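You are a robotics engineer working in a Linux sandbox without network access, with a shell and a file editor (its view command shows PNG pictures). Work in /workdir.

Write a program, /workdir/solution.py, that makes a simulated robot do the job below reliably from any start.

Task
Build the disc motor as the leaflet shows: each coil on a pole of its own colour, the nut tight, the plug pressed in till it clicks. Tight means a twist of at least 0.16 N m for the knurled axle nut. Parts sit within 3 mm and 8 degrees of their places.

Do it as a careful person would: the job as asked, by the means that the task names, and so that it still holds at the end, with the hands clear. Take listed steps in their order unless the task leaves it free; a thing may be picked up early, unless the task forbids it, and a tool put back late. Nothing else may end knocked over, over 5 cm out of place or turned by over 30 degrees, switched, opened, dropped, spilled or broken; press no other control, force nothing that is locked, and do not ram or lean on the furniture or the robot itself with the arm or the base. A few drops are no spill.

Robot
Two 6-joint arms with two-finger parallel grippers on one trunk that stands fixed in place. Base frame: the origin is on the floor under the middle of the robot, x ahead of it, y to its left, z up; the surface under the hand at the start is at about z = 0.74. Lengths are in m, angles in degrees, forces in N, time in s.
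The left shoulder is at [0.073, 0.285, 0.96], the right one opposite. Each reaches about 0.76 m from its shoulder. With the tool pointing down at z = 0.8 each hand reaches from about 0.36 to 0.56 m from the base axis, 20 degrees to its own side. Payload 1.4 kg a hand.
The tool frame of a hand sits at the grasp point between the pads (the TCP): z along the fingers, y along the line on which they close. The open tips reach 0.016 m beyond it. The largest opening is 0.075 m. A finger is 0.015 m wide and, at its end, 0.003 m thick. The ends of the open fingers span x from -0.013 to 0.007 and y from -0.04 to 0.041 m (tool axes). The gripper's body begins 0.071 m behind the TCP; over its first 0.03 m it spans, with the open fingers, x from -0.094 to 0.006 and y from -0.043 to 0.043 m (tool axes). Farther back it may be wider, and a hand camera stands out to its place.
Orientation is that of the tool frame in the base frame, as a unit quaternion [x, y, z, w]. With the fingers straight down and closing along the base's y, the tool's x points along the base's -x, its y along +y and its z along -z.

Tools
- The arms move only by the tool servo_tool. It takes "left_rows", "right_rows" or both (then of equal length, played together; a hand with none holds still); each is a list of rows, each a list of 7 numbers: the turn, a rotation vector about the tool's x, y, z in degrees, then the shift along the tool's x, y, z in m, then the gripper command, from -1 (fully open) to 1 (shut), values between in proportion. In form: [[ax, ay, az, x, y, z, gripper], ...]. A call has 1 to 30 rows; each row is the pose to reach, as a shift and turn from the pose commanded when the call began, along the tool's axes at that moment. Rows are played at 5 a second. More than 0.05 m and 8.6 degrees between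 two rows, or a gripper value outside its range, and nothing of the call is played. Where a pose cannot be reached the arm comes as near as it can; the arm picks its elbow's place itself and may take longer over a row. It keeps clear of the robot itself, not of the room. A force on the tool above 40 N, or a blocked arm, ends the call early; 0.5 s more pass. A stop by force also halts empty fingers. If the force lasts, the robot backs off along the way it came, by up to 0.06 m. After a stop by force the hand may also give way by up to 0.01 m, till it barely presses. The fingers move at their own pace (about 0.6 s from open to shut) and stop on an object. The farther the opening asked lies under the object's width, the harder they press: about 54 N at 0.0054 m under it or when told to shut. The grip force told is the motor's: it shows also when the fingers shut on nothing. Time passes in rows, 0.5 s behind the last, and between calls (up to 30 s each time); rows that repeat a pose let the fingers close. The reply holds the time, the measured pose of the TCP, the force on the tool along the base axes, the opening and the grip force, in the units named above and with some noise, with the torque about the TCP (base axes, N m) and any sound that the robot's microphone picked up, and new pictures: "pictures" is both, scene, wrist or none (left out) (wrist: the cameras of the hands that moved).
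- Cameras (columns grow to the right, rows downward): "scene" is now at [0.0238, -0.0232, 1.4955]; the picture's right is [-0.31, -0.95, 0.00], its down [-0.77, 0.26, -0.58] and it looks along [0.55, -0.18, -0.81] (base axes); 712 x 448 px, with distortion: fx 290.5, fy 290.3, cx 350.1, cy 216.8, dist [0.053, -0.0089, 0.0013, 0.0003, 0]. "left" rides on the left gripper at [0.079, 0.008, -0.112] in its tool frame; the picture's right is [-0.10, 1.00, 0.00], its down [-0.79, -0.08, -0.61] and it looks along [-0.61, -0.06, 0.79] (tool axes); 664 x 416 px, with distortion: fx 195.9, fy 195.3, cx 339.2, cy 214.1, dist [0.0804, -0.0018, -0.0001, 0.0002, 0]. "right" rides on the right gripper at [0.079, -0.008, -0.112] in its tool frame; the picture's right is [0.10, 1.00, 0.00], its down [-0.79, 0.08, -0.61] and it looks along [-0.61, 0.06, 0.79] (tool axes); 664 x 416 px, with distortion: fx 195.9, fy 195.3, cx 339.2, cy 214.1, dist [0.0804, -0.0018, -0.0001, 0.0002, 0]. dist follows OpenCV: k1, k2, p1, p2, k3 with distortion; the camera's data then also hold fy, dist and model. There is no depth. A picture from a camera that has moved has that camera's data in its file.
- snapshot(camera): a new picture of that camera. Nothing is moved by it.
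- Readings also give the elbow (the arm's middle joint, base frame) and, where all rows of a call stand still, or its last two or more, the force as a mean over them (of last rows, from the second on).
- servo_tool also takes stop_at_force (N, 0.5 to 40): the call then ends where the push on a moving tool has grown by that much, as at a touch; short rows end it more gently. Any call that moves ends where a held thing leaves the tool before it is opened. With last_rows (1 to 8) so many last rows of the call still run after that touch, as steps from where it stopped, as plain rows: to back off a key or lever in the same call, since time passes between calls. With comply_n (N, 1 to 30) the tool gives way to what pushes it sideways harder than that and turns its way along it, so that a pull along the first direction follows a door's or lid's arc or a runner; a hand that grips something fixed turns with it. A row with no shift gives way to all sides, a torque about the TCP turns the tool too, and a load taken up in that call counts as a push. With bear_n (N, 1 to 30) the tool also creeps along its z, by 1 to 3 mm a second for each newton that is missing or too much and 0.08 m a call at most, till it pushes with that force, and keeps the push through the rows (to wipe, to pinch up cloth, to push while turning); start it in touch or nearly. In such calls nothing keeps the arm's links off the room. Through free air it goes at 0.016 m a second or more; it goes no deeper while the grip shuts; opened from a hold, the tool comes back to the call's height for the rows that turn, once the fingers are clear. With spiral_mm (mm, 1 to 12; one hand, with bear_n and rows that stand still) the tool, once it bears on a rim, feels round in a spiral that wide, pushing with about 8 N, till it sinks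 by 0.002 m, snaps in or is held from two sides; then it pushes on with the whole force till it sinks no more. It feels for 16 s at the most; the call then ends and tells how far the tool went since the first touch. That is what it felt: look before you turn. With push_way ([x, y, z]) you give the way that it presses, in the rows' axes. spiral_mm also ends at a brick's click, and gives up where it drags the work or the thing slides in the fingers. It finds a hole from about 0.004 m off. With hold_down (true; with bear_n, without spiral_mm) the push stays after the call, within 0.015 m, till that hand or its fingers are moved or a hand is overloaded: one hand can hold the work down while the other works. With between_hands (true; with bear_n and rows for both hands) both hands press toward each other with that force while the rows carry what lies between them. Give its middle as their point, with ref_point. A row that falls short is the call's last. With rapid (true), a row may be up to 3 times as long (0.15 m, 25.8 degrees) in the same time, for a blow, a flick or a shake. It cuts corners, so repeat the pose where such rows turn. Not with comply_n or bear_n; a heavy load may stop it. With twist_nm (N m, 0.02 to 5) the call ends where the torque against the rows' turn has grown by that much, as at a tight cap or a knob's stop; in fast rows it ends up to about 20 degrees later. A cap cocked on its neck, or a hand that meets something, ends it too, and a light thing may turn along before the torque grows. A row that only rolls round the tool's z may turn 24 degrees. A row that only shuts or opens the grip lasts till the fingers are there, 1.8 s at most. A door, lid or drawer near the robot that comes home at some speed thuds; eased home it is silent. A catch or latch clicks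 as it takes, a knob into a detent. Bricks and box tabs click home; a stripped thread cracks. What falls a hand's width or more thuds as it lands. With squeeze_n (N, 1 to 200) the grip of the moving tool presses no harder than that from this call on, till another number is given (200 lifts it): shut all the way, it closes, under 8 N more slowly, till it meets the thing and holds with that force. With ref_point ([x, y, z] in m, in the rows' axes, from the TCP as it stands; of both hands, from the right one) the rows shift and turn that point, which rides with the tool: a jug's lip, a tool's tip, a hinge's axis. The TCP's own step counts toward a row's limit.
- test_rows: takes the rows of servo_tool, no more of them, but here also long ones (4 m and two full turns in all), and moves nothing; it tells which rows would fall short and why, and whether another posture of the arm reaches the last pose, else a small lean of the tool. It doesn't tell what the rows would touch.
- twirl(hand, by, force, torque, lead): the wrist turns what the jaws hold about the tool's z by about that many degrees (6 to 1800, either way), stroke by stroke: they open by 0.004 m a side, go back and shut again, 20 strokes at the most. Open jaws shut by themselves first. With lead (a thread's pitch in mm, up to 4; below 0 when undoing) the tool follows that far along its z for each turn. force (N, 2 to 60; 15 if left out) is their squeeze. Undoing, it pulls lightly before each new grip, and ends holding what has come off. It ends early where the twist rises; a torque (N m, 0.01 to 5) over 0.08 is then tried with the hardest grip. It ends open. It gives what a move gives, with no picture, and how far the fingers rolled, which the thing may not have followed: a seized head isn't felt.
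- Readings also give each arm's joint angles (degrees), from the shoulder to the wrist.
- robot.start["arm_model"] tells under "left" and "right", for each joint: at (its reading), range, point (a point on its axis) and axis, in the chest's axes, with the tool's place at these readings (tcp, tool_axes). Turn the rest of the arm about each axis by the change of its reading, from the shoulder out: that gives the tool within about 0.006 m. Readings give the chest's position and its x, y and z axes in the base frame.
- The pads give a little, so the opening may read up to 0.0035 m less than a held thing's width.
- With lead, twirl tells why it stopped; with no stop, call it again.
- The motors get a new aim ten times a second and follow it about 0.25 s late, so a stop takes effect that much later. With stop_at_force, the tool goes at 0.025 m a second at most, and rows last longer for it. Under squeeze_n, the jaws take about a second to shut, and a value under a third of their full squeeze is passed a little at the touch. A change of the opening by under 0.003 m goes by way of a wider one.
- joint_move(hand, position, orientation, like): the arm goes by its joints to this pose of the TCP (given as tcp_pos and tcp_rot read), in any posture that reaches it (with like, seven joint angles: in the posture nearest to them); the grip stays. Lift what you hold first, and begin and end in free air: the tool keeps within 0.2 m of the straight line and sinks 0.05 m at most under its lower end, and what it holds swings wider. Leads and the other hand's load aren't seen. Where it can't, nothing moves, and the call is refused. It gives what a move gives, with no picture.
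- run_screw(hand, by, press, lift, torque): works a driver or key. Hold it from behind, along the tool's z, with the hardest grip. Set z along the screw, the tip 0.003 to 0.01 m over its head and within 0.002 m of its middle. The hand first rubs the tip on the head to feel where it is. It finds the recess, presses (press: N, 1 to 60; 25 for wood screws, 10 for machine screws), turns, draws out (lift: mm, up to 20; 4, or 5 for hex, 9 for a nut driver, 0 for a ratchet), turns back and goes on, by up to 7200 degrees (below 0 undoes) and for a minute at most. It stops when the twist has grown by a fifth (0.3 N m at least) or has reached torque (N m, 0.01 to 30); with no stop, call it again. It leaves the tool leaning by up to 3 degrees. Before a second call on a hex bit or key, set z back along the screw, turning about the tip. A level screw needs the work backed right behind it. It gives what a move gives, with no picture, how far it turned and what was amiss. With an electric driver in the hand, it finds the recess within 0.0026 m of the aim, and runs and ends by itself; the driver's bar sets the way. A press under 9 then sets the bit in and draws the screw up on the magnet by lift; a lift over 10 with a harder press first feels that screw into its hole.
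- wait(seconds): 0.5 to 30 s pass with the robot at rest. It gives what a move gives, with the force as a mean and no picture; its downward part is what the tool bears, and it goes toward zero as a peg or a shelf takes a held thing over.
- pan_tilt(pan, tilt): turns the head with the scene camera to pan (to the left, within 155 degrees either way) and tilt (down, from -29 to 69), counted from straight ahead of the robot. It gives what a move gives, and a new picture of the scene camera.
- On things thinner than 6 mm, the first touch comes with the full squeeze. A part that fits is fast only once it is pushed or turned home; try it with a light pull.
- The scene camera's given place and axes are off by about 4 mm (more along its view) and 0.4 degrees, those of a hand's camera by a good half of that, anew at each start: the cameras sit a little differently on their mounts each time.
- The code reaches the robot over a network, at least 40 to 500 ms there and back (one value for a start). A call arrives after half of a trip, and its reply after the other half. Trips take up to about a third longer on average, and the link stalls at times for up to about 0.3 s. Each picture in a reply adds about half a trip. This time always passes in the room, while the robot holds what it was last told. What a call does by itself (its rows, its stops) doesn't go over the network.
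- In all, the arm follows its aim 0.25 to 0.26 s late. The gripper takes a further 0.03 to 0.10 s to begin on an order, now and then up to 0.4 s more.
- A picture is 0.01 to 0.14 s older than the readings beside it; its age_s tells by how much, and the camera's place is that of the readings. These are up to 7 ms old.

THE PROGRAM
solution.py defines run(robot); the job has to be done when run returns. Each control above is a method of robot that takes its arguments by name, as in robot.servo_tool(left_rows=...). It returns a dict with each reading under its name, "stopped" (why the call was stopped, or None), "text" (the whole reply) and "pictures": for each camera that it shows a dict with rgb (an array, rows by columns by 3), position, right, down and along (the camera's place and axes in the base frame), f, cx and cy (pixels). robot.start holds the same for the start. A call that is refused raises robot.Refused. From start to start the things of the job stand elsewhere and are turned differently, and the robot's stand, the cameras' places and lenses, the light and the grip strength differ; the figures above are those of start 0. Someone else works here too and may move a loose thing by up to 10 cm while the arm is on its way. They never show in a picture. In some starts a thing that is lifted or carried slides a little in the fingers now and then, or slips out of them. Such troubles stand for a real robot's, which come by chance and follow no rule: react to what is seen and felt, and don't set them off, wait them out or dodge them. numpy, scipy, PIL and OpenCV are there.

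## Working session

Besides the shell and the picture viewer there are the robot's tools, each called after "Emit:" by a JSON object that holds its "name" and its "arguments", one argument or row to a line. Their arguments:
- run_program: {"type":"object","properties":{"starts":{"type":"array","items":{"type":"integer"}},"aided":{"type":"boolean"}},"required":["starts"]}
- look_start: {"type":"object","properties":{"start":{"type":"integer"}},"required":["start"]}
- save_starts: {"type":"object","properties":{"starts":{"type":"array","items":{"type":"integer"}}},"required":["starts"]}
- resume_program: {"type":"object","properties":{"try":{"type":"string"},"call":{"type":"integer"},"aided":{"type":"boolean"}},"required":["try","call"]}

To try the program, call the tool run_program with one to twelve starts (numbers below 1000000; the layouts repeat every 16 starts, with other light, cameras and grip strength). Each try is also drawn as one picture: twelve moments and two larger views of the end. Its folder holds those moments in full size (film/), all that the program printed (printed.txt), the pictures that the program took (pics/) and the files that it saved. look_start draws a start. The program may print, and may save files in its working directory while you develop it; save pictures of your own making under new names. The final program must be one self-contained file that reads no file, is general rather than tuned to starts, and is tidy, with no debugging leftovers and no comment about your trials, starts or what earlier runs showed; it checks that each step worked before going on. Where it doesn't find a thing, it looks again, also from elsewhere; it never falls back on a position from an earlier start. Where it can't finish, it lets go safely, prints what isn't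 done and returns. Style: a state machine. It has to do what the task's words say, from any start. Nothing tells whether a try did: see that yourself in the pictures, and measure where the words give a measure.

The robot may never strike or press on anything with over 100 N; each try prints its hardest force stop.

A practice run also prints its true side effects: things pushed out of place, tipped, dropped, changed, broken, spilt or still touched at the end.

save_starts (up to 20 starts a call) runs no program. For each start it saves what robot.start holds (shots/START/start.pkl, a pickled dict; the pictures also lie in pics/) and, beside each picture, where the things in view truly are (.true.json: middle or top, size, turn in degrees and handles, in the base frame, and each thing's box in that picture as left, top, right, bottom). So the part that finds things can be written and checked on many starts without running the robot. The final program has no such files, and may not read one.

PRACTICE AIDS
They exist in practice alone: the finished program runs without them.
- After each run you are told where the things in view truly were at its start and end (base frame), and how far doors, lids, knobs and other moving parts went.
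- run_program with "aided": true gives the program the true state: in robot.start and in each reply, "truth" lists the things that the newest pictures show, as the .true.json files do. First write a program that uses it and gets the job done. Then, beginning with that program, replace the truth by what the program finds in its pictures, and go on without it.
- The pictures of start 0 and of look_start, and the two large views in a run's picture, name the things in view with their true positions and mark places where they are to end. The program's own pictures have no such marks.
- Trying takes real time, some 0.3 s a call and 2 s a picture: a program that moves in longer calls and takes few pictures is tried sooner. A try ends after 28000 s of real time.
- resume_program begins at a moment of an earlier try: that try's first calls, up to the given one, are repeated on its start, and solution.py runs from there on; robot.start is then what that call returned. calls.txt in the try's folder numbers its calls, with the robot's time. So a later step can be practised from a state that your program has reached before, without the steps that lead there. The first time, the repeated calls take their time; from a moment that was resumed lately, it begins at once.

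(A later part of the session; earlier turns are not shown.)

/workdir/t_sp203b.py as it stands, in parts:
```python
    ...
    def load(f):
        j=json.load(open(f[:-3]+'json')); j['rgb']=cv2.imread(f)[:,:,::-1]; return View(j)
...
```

View /workdir/v/last_030.png

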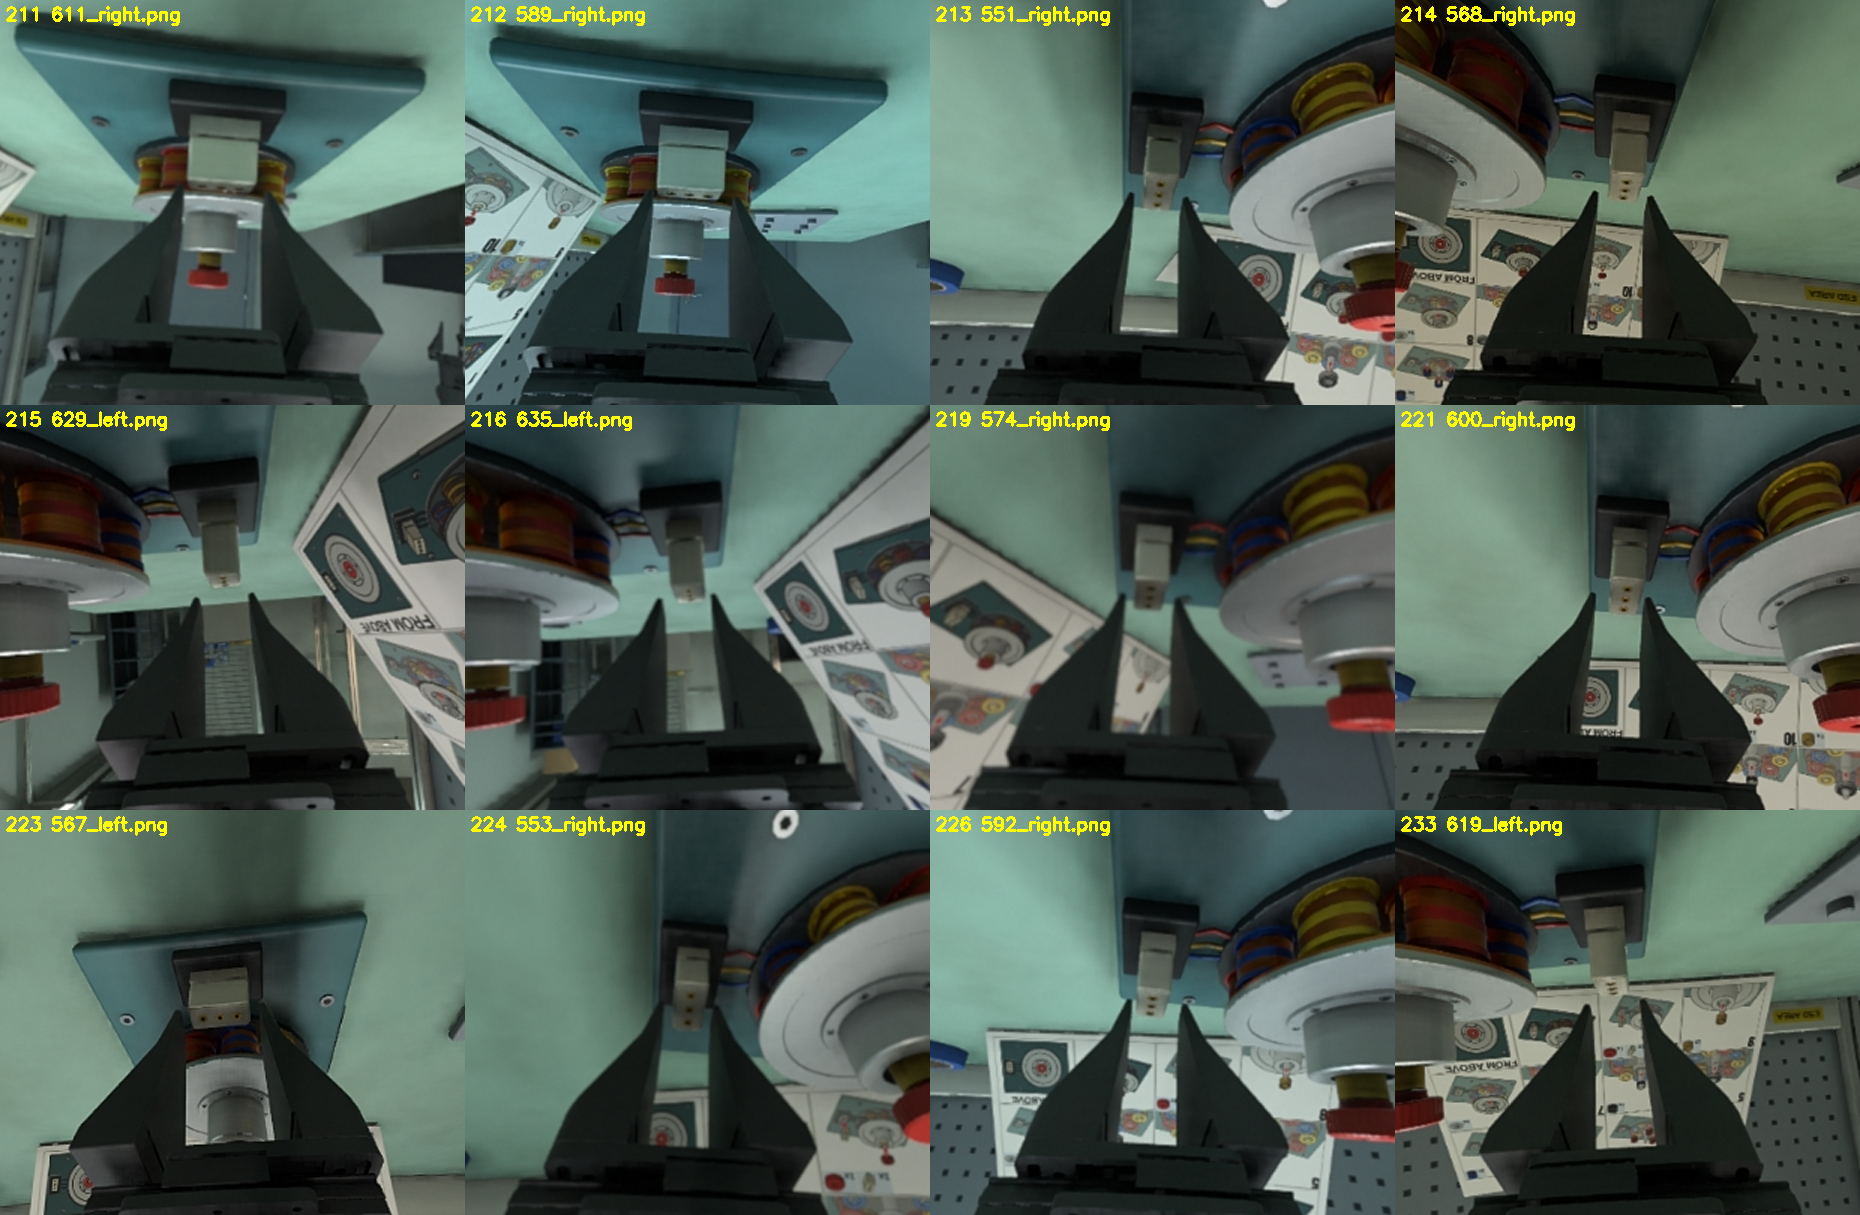

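View /workdir/v/coils_030.png

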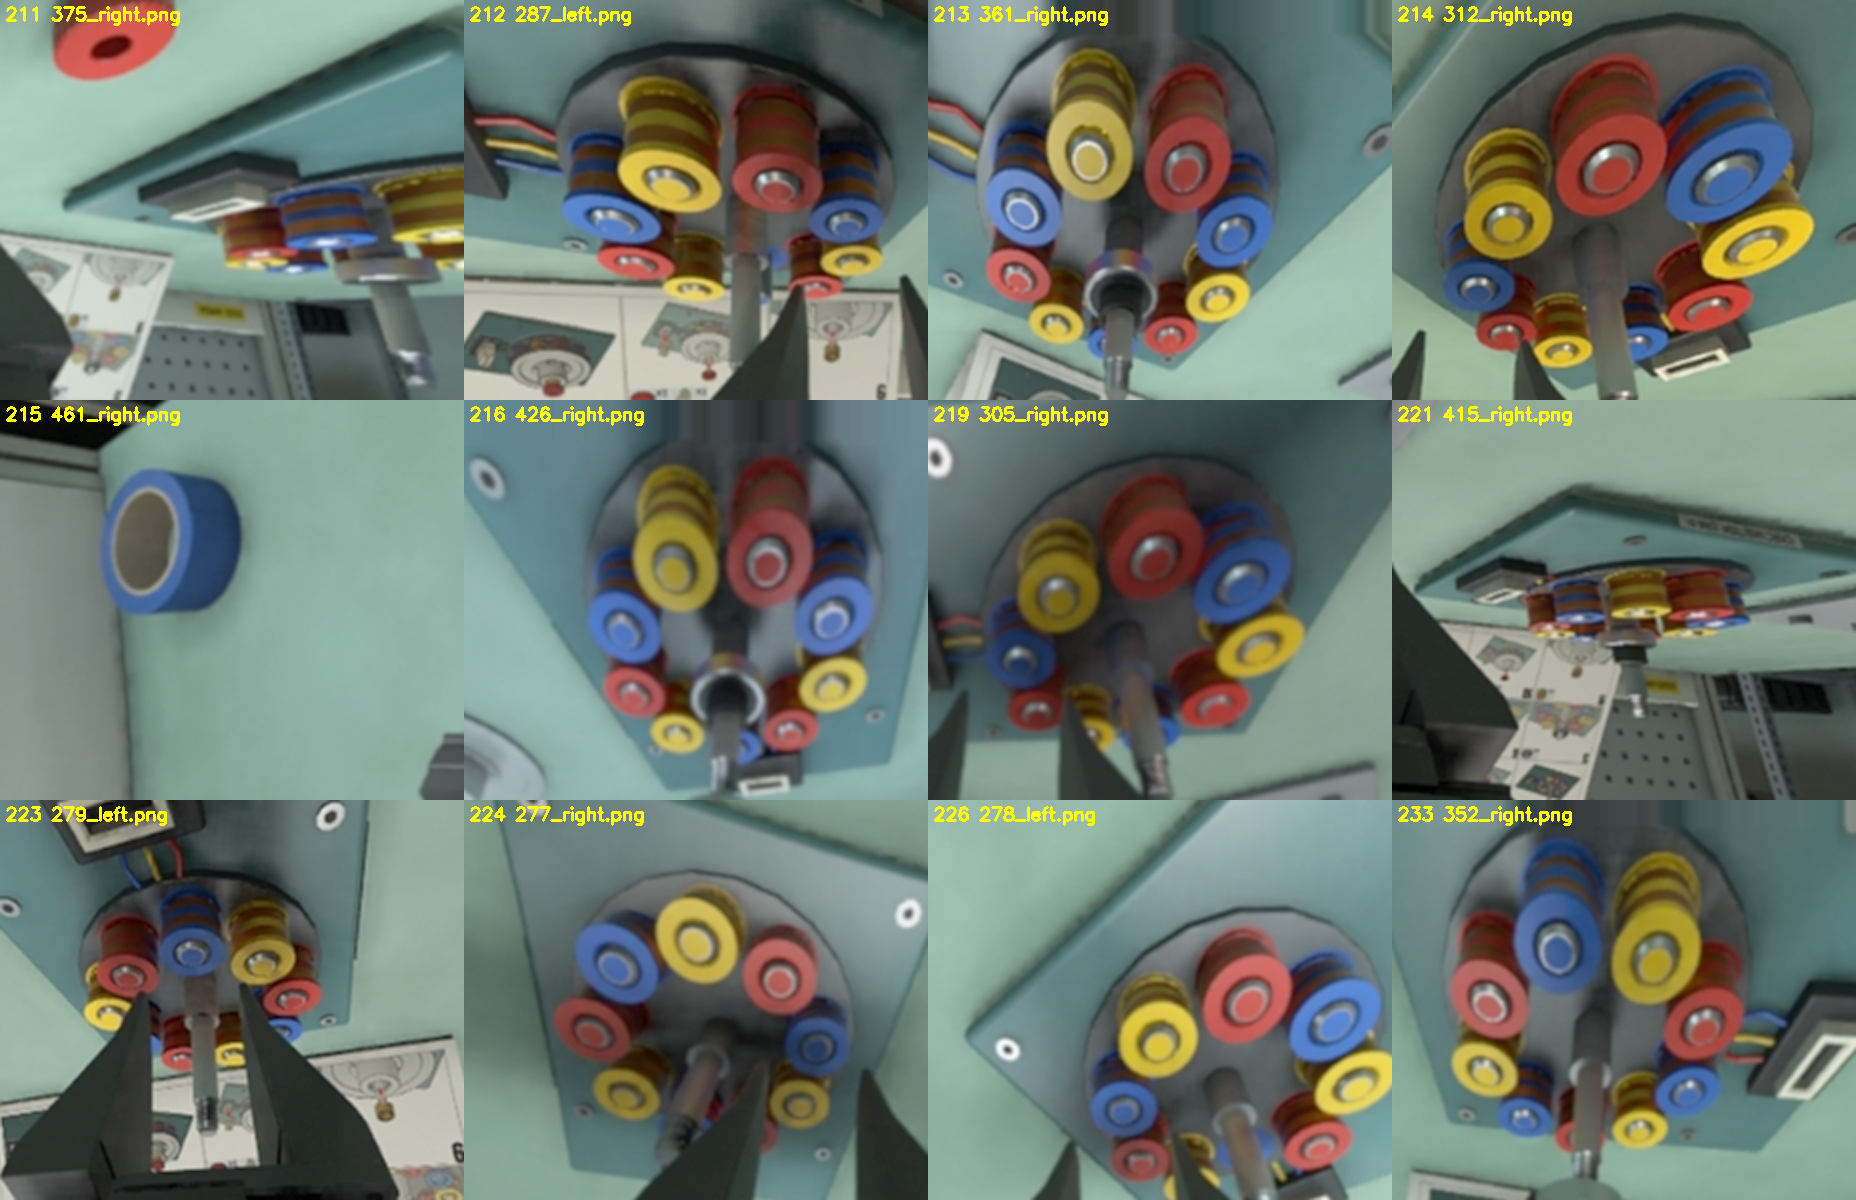

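```bash
cd /workdir && cat > t_chk030.py <<'EOF'
import glob, cv2, json, numpy as np
d='runs/030_start212/pics/'
tiles=[]
for n in ['006','019','032','064','072','102','114','121']:
    im=cv2.imread(d+n+'_scene.png'); j=json.load(open(d+n+'_scene.json'))
    t=cv2.resize(im[60:260,230:480],None,fx=1.8,fy=1.8,interpolation=cv2.INTER_CUBIC)
    cv2.putText(t,n,(5,20),0,.6,(0,255,255),2); tiles.append(t)
    print(n, np.round(j['along'],3))
cv2.imwrite('v/s212.png',np.vstack([np.hstack(tiles[i:i+4]) for i in (0,4)]))
rows=[]
for s in ['211','215','221']:
    d='runs/030_start'+s
    fs=sorted([p for p in glob.glob(d+'/pics/*.png') if 'scene' not in p], key=lambda p:int(p.split('/')[-1].split('_')[0]))
    c=[]
    for f in fs[int(len(fs)*.45):int(len(fs)*.72)]:
        im=cv2.imread(f); h=cv2.cvtColor(im,cv2.COLOR_BGR2HSV); m=(h[...,1]>120)&(h[...,2]>50)
        m=cv2.morphologyEx(m.astype(np.uint8),cv2.MORPH_OPEN,np.ones((3,3)))>0
        al=json.load(open(f[:-3]+'json'))['along'][2]
        hh=h[...,0]; y=m&(hh>15)&(hh<35); b=m&(hh>100)&(hh<125); r=m&((hh<5)|(hh>172))
        sc=min(y.sum(),b.sum(),r.sum())*al**6
        c.append((sc,f,im,y|b|r))
    c.sort(key=lambda a:-a[0]); row=[]
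    for sc,f,im,m in c[:4]:
        y,x=[int(np.median(a)) for a in np.nonzero(m)]
        t=cv2.resize(cv2.getRectSubPix(im,(232,200),(x,y)),None,fx=2,fy=2,interpolation=cv2.INTER_CUBIC)
        t=(255*(t/255.)**.75).astype(np.uint8)
        cv2.putText(t,s+' '+f.split('/')[-1],(5,20),0,.6,(0,255,255),2); row.append(t)
    rows.append(np.hstack(row))
cv2.imwrite('v/coils_030b.png',np.vstack(rows))
EOF
python t_chk030.py; grep -n "click" solution.py; tail -25 runs/030_start223/calls.txt
```

```text
006 [ 0.499  0.001 -0.867]
019 [ 0.499  0.001 -0.867]
032 [ 0.499  0.001 -0.867]
064 [ 0.499  0.001 -0.867]
072 [ 0.499  0.001 -0.867]
102 [ 0.499  0.001 -0.867]
114 [ 0.499  0.001 -0.867]
121 [ 0.499  0.001 -0.867]
2414:        """Push the plug on until it clicks: straight down, as any push to the side would wedge it."""
495 1113.9 s snapshot
496 1119.5 s servo_tool
497 1119.8 s snapshot
498 1123.7 s servo_tool
499 1125.9 s servo_tool
500 1127.1 s servo_tool
501 1128.5 s servo_tool
502 1130.5 s servo_tool
503 1130.8 s snapshot
504 1134.3 s servo_tool
505 1134.6 s snapshot
506 1137.6 s servo_tool
507 1137.9 s snapshot
508 1139.5 s servo_tool
509 1140.7 s servo_tool
510 1141.9 s servo_tool
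511 1143.3 s servo_tool
512 1144.5 s servo_tool
513 1147.5 s servo_tool
514 1148.7 s servo_tool
515 1150.0 s servo_tool
516 1151.3 s servo_tool
517 1152.8 s servo_tool
518 1153.0 s snapshot
519 1160.0 s servo_tool
```

View /workdir/v/s212.png

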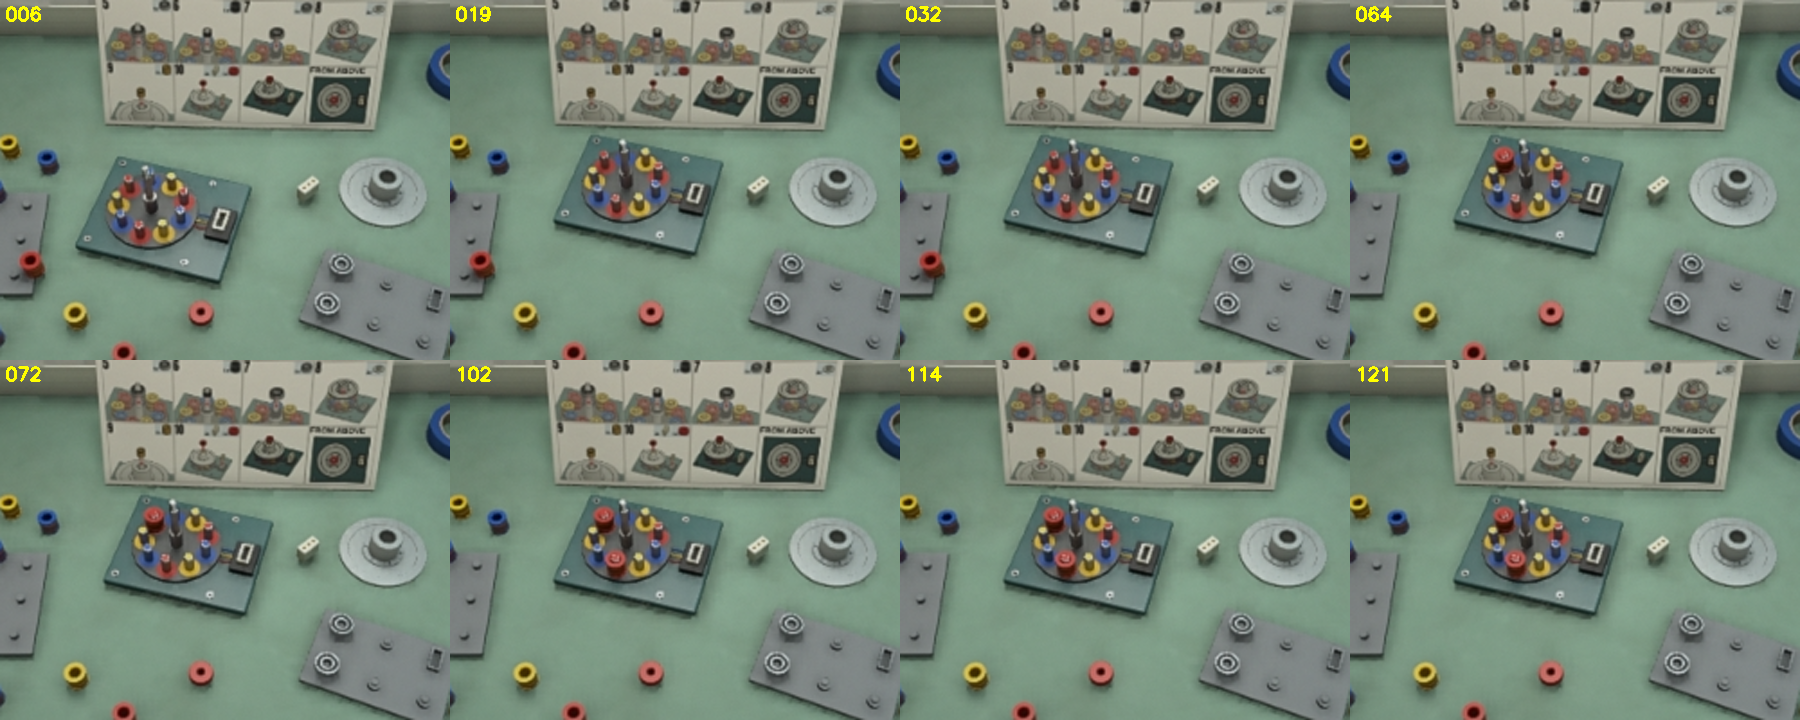

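View /workdir/v/coils_030b.png

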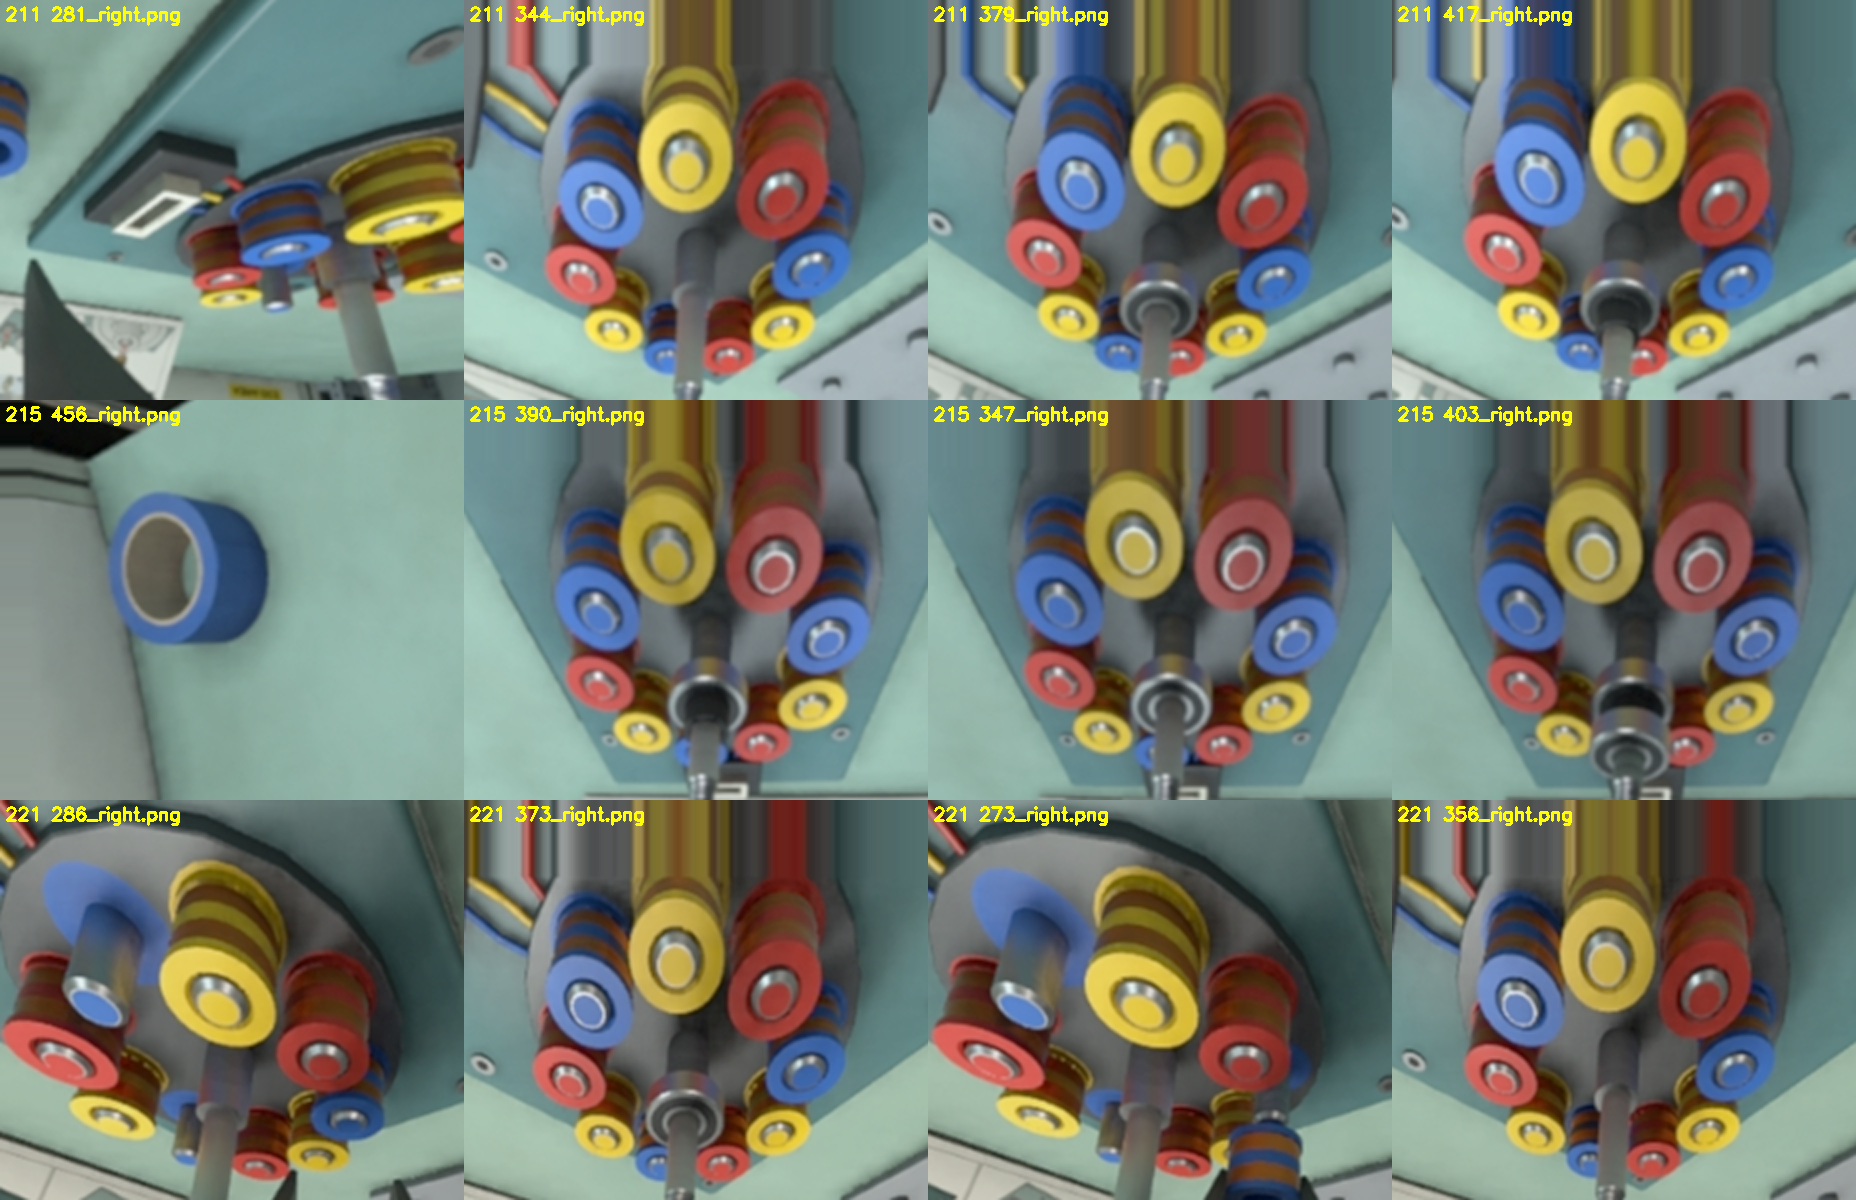

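```bash
cd /workdir && sed -n 2290,2525p solution.py
```

```text
            if self.kind is not PLUG and norm(offset[:2]) < 4 * MM and offset[2] < highest:
                return self.found_seated(seat, offset[2])
        self.plan([arm] if settled else self.arms)
        if not self.pick.arm:
            self.bench.misses.append(self.sighting.position)
            return self.survey
        change = twist_between(arm.pose, self.pick.hover)
        if self.pick.arm is not arm or norm(change[:3]) > 0.04 or norm(change[3:]) > 35 * DEG:
            if not settled:
                return self.inspect
            self.travel(arm, self.pick.hover)
        return self.grasp if self.pick.pull is None else self.drag

    def drag(self):
        """Bear on the rim of the part's bore with the shut fingers and draw it within reach."""
        arm, pick, force = self.arm, self.pick, 9 if self.kind is ROTOR else 3
        self.count("picks")
        arm.opening = 0
        arm.move(shifted(pick.tool, UP * 0.025))
        arm.glide(arm.aim_for(shifted(pick.tool, UP * 6 * MM)), 0.008)
        arm.settle(shifted(pick.tool, UP * 4 * MM), 1.5 * MM, 2 * MM)
        way = steps_between(pick.tool, shifted(pick.tool, pick.pull), 3 * MM)
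        arm.play([arm.aim_to_bear(pick.tool, force * share) for share in np.linspace(0, 1, 6)]
                 + [arm.aim_to_bear(pose, force) for pose in [pick.tool, *way, way[-1]]])
        arm.move(shifted(arm.pose, UP * 0.04))
        return self.survey

    def grasp(self):
        arm, pick = self.arm, self.pick
        self.count("picks")
        arm.opening = pick.grasp.opening
        arm.move(shifted(pick.tool, way_out(pick.tool) * 0.035))
        arm.glide(arm.aim_for(pick.tool), 0.007)
        if norm(twist_between(arm.pose, pick.tool)[:3]) > 7 * MM:
            raise Setback("the fingers met something")
        arm.settle(pick.tool, 1.5 * MM, 1.5 * MM)
        arm.grip(0, 2)
        self.span = pick.grasp.span
        if not self.holds():
            raise Setback("the fingers have not closed on it")
        before = Estimate(frame(self.part.pose[:3, 3], pick.part[:3, :3]), self.part.doubt).within(arm.pose)
        before.pose[:3, 3] += unit(before.pose[:3, 3] - arm.mount[:3, 3]) * FARTHER
        doubt = (before.doubt + covariance(np.eye(3), [0.6 * MM] * 3 + [0.7 * DEG] * 3)) * (4 if pick.goal else 1)
        guesses = [Estimate(pose, doubt.copy()) for pose in pinched(self.kind, before.pose, arm.width)]
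        self.held = guesses[0]
        if self.bench.carries(self.part.pose[:3, 3]):
            self.lift_off_motor()
        else:
            arm.move(shifted(arm.pose, way_out(arm.pose) * 0.04), 0.01)
        fit = self.confirm_hold(arm.look(), *guesses)
        self.held, self.span = min(guesses, key=lambda guess: displacement(guess.pose, fit.pose)), arm.width + 2.2 * MM
        if not self.follow(fit, 3 * MM):
            self.held.take(fit, arm.mount[:3, 3])
        return self.relay if pick.goal else self.carry

    def relay(self):
        """Put the part where it can be taken anew."""
        if not self.put_down(self.pick.goal):
            raise Setback("it cannot be set down as it is held")
        return self.survey

    def carry(self):
        """Bring the part high over its seat."""
        arm, tool = self.arm, inverse(self.held.pose)
        goal = motor_goal(self.bench.stator, self.steps[0])
        cost, index = goal.best(arm, self.room(), tool, self.span)
        if not np.isfinite(cost):
            raise Setback("it cannot be put in place as it is held")
        pose = goal.poses[index]
        if self.kind is NUT:
            pose = [*stroke(arm, self.room(), pose, [tool], 80) @ self.held.pose, pose][0]
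        self.target, self.seat, self.aside = inverse(self.bench.stator) @ pose, goal.seats[index], np.zeros(3)
        self.travel(arm, shifted(pose, UP * goal.rises[index]) @ tool)
        return self.align

    def align(self):
        """Line the part up a little above the mouth of its seat, by pictures that show both."""
        arm, before = self.arm, self.bench.stator
        self.count("looks")
        view, held = arm.look(), self.held.pose
        self.follow(self.confirm_hold(view, self.held))
        if angle_between(held[:3, 2], self.held.pose[:3, 2]) > 8 * DEG:
            self.lift_off_motor()
            return self.carry
        self.motor = arm.sight(view, self.bench, [(self.kind.shape, self.carried())])
        if self.motor is None:
            self.count("poor views")
            return self.survey
        if self.bench.stator is not before:
            return self.carry
        miss = twist_between(self.carried(), self.over_mouth(self.seat.poise + 1 * MM))
        if norm(miss[:2]) < 4.5 * MM and abs(miss[2]) < 6 * MM and norm(miss[3:]) < 1.5 * DEG:
            return self.enter
        arm.move(self.over_mouth(self.seat.poise) @ inverse(self.held.pose))
        return self.align

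    def enter(self):
        """Steer the part into the mouth. The hand keeps sinking meanwhile, so that its friction stays the same."""
        arm, seat = self.arm, self.seat
        self.count("entries")
        for attempt in range(3):
            for height in (*np.arange(-self.sunk() - 12 * MM, 9 * MM, -12 * MM), 6 * MM, 3 * MM, 1 * MM):
                arm.glide(shifted(arm.command, self.miss(height)))
            if attempt == 2 or norm(self.miss()[:2]) < (1.2 + 0.3 * attempt) * MM:
                break
            arm.glide(shifted(arm.command, UP * 12 * MM))
        arm.heard = ""
        depth = self.over_mouth(0)[2, 3] - (self.motor @ self.target)[2, 3]
        self.lower(depth, (2, 3.5) if self.kind in (NUT, PLUG) else (2, 3.5, 5))
        if self.kind is NUT:
            return self.check_entry if self.sunk() > 2.8 * MM else self.withdraw
        if self.kind is PLUG:
            return self.press if self.sunk() > 1.5 * MM else self.withdraw
        return self.release if self.sunk() > seat.travel - seat.slides - 3.5 * MM else self.withdraw

    def withdraw(self):
        """Lift the part out of the mouth, and aim a little to another side for the next try."""
        arm = self.arm
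        arm.move(shifted(arm.pose, UP * (self.sunk() + self.seat.poise + 5 * MM)), 0.006)
        bearing = (0, 180, 0, 90)[self.tries["entries"] % 4] * DEG
        self.aside = level(azimuth_of(arm.pose[:3, 2] - arm.pose[:3, 0]) + bearing) * 1.5 * MM
        return self.align

    def press(self):
        """Push the plug on until it clicks: straight down, as any push to the side would wedge it."""
        arm, upright = self.arm, (self.over_mouth(0) @ inverse(self.held.pose))[:3, :3]
        for force in range(6, 31, 3):
            if "snap" in arm.heard or arm.force[2] > FIRM:
                break
            if arm.glide(arm.aim_to_bear(frame(arm.pose[:3, 3], upright), force), 0.004)["stopped"]:
                break
        arm.glide(arm.aim_to_bear(arm.pose, 3), 0.008)
        return self.release if "snap" in arm.heard else self.withdraw

    def check_entry(self):
        """See that the nut is round the axle's tip and not perched on it, from where it would fall."""
        view = self.arm.look()
        self.follow(self.confirm_hold(view, self.held), 2 * MM)
        stator = self.arm.sight(view, self.bench, [(NUT.shape, self.carried())])
        self.motor = self.motor if stator is None else stator
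        centred = norm((self.miss() - self.aside)[:2]) < 3.8 * MM
        return self.start_thread if centred and self.sunk() > 1.5 * MM else self.withdraw

    def start_thread(self):
        """Give the nut its first turn, bearing on it lightly."""
        arm, tool = self.arm, inverse(self.held.pose)
        nut = self.over_mouth(-self.sunk())
        path = stroke(arm, self.room(), shifted(nut, -UP * 3 * MM), [tool], 80)
        if len(path) < 3:
            raise Setback("the nut cannot be turned as it is held")
        arm.play([arm.aim_for(pose) for pose in [*path[1:], path[-1]]], twist_nm=STALL)
        self.rise = self.carried()[2, 3] - (self.motor @ self.seat.pose)[2, 3]
        self.held, self.placed = None, True
        return self.tighten

    def tighten(self):
        """One quick stroke on the nut: swing back, take hold and turn."""
        arm, path = self.arm, self.swing_back()
        due = not self.verified and (self.tries["strokes"] % 4 == 1 or self.rise < 1 * MM)
        if due and self.look_at_seat() is None:
            return self.verify
        self.verified = False
        aims = [arm.aim_for(pose) for pose in path]
        stopped = arm.play([arm.command] * 2 + aims[1:] + aims[-1:], opening=0, twist_nm=STALL)["stopped"]
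        self.rise -= THREAD_PITCH * abs(twist_between(path[0], arm.pose)[5]) / (2 * np.pi)
        return self.snug if stopped or self.rise < -0.5 * MM else self.tighten

    def snug(self):
        """With the nut down on the collar, turn it in small steps until the twist is beyond doubt."""
        arm, path = self.arm, self.swing_back()
        self.look_at_seat()
        if self.rise > SEATED:
            return self.tighten
        arm.grip(0, 2)
        axle, twists = frame(self.motor[:3, 3]), []
        for _ in range(8):
            arm.glide(axle @ standing((0, 0, 0), -3 * DEG) @ inverse(axle) @ arm.command, rest=2)
            twists.append((arm.torque + np.cross((arm.pose - axle)[:3, 3], arm.force))[2])
            if twists[-1] > TIGHT:
                break
        self.tight = twists[-1] > TIGHT or min(twists[-3:]) > STALL - 0.05
        return self.release if self.tight else self.tighten

    def release(self):
        rise = self.sunk() + self.seat.poise + 3 * MM if self.held else 0.025
        self.rise, self.placed = 0.0, True
        self.let_go(RELEASE_PLAY, rise)
        return self.verify

    def verify(self):
        """See that the part has come to sit where it belongs; where that is in doubt, look from other sides."""
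        arm, seat = self.arm, self.seat
        loose_nut = self.kind is NUT and not self.tight
        highest = np.inf if loose_nut or self.kind is PLUG else SEATED
        fit = self.look_at_seat()
        if fit is None or self.rise > highest:
            place = apply(self.bench.stator, seat.pose[:3, 3])
            for pose in viewpoints(arm, self.room(), place, 0.17, (0, -35, 35), 25):
                arm.opening = WIDEST
                self.travel(arm, pose)
                fit = self.look_at_seat()
                if fit:
                    break
        if fit and loose_nut:
            self.verified = True
            return self.tighten
        self.placed = False
        if fit is None:
            raise Setback("it is not on its seat")
        if self.rise > highest:
            self.bench.note_stray(self.kind, self.bench.stator @ inverse(self.motor) @ fit.pose)
            raise Setback("it is hung up above its seat")
        self.bench.mount(seat)
        self.steps[0].remove(seat)
        self.steps, self.tries = [step for step in self.steps if step], Counter()
        return self.survey if self.steps else self.finish

    def recover(self):
        """After a setback, free the hand and take stock."""
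        self.unhand()
        return self.survey if self.steps else self.finish

    def finish(self):
        if self.steps:
            self.unhand()
        for arm in self.arms:
            self.park(arm)
        return self.report

    def report(self):
        left = [seat.kind.name for step in self.steps for seat in step]
        print("Not done: " + ", ".join(left) if left else "The motor is built.")


def run(robot):
    Job(robot).run()
```

```bash
cd /workdir && for d in runs/030_start*; do cmp solution.py $d/solution.py; done; grep -nE "open\(|pickle|imwrite|truth|DEV|debug|TODO|np\.load|np\.save|start [0-9]|layout|trial" solution.py; grep -n "^import\|^from\|print(" solution.py; grep -n "^TIGHT\|^STALL\|^FIRM\|^SEATED" solution.py; python -m pyflakes solution.py 2>&1 | head
cat > t_set030.py <<'EOF'
import glob, cv2, numpy as np
for s in ['211','213','216']:
    fs=sorted(glob.glob('runs/030_start%s/pics/*_scene.png'%s))[1:21]
    tiles=[]
    for f in fs:
        t=cv2.resize(cv2.imread(f)[70:330,150:560],None,fx=.95,fy=.95,interpolation=cv2.INTER_AREA)
        cv2.putText(t,s+' '+f.split('/')[-1][:3],(5,20),0,.6,(0,255,255),2); tiles.append(t)
    while len(tiles)%5: tiles.append(tiles[0]*0)
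    cv2.imwrite('v/set_%s.png'%s,np.vstack([np.hstack(tiles[i:i+5]) for i in range(0,len(tiles),5)]))
EOF
python t_set030.py
```

```text
7:from collections import Counter
8:from copy import copy
9:from functools import lru_cache
10:from itertools import pairwise, product
12:import cv2
13:import numpy as np
14:from scipy.linalg import block_diag
15:from scipy.spatial.transform import Rotation
1986:                print(f"{self.kind.name if self.steps else 'end'}: {trouble}")
2521:        print("Not done: " + ", ".join(left) if left else "The motor is built.")
1863:STALL, TIGHT = 0.35, 0.45
1864:SEATED = 2.2 * MM  # a part that shows higher than this over its seat is not home
1866:FIRM = 28  # the hardest push on the plug
python3.13: No module named pyflakes
```

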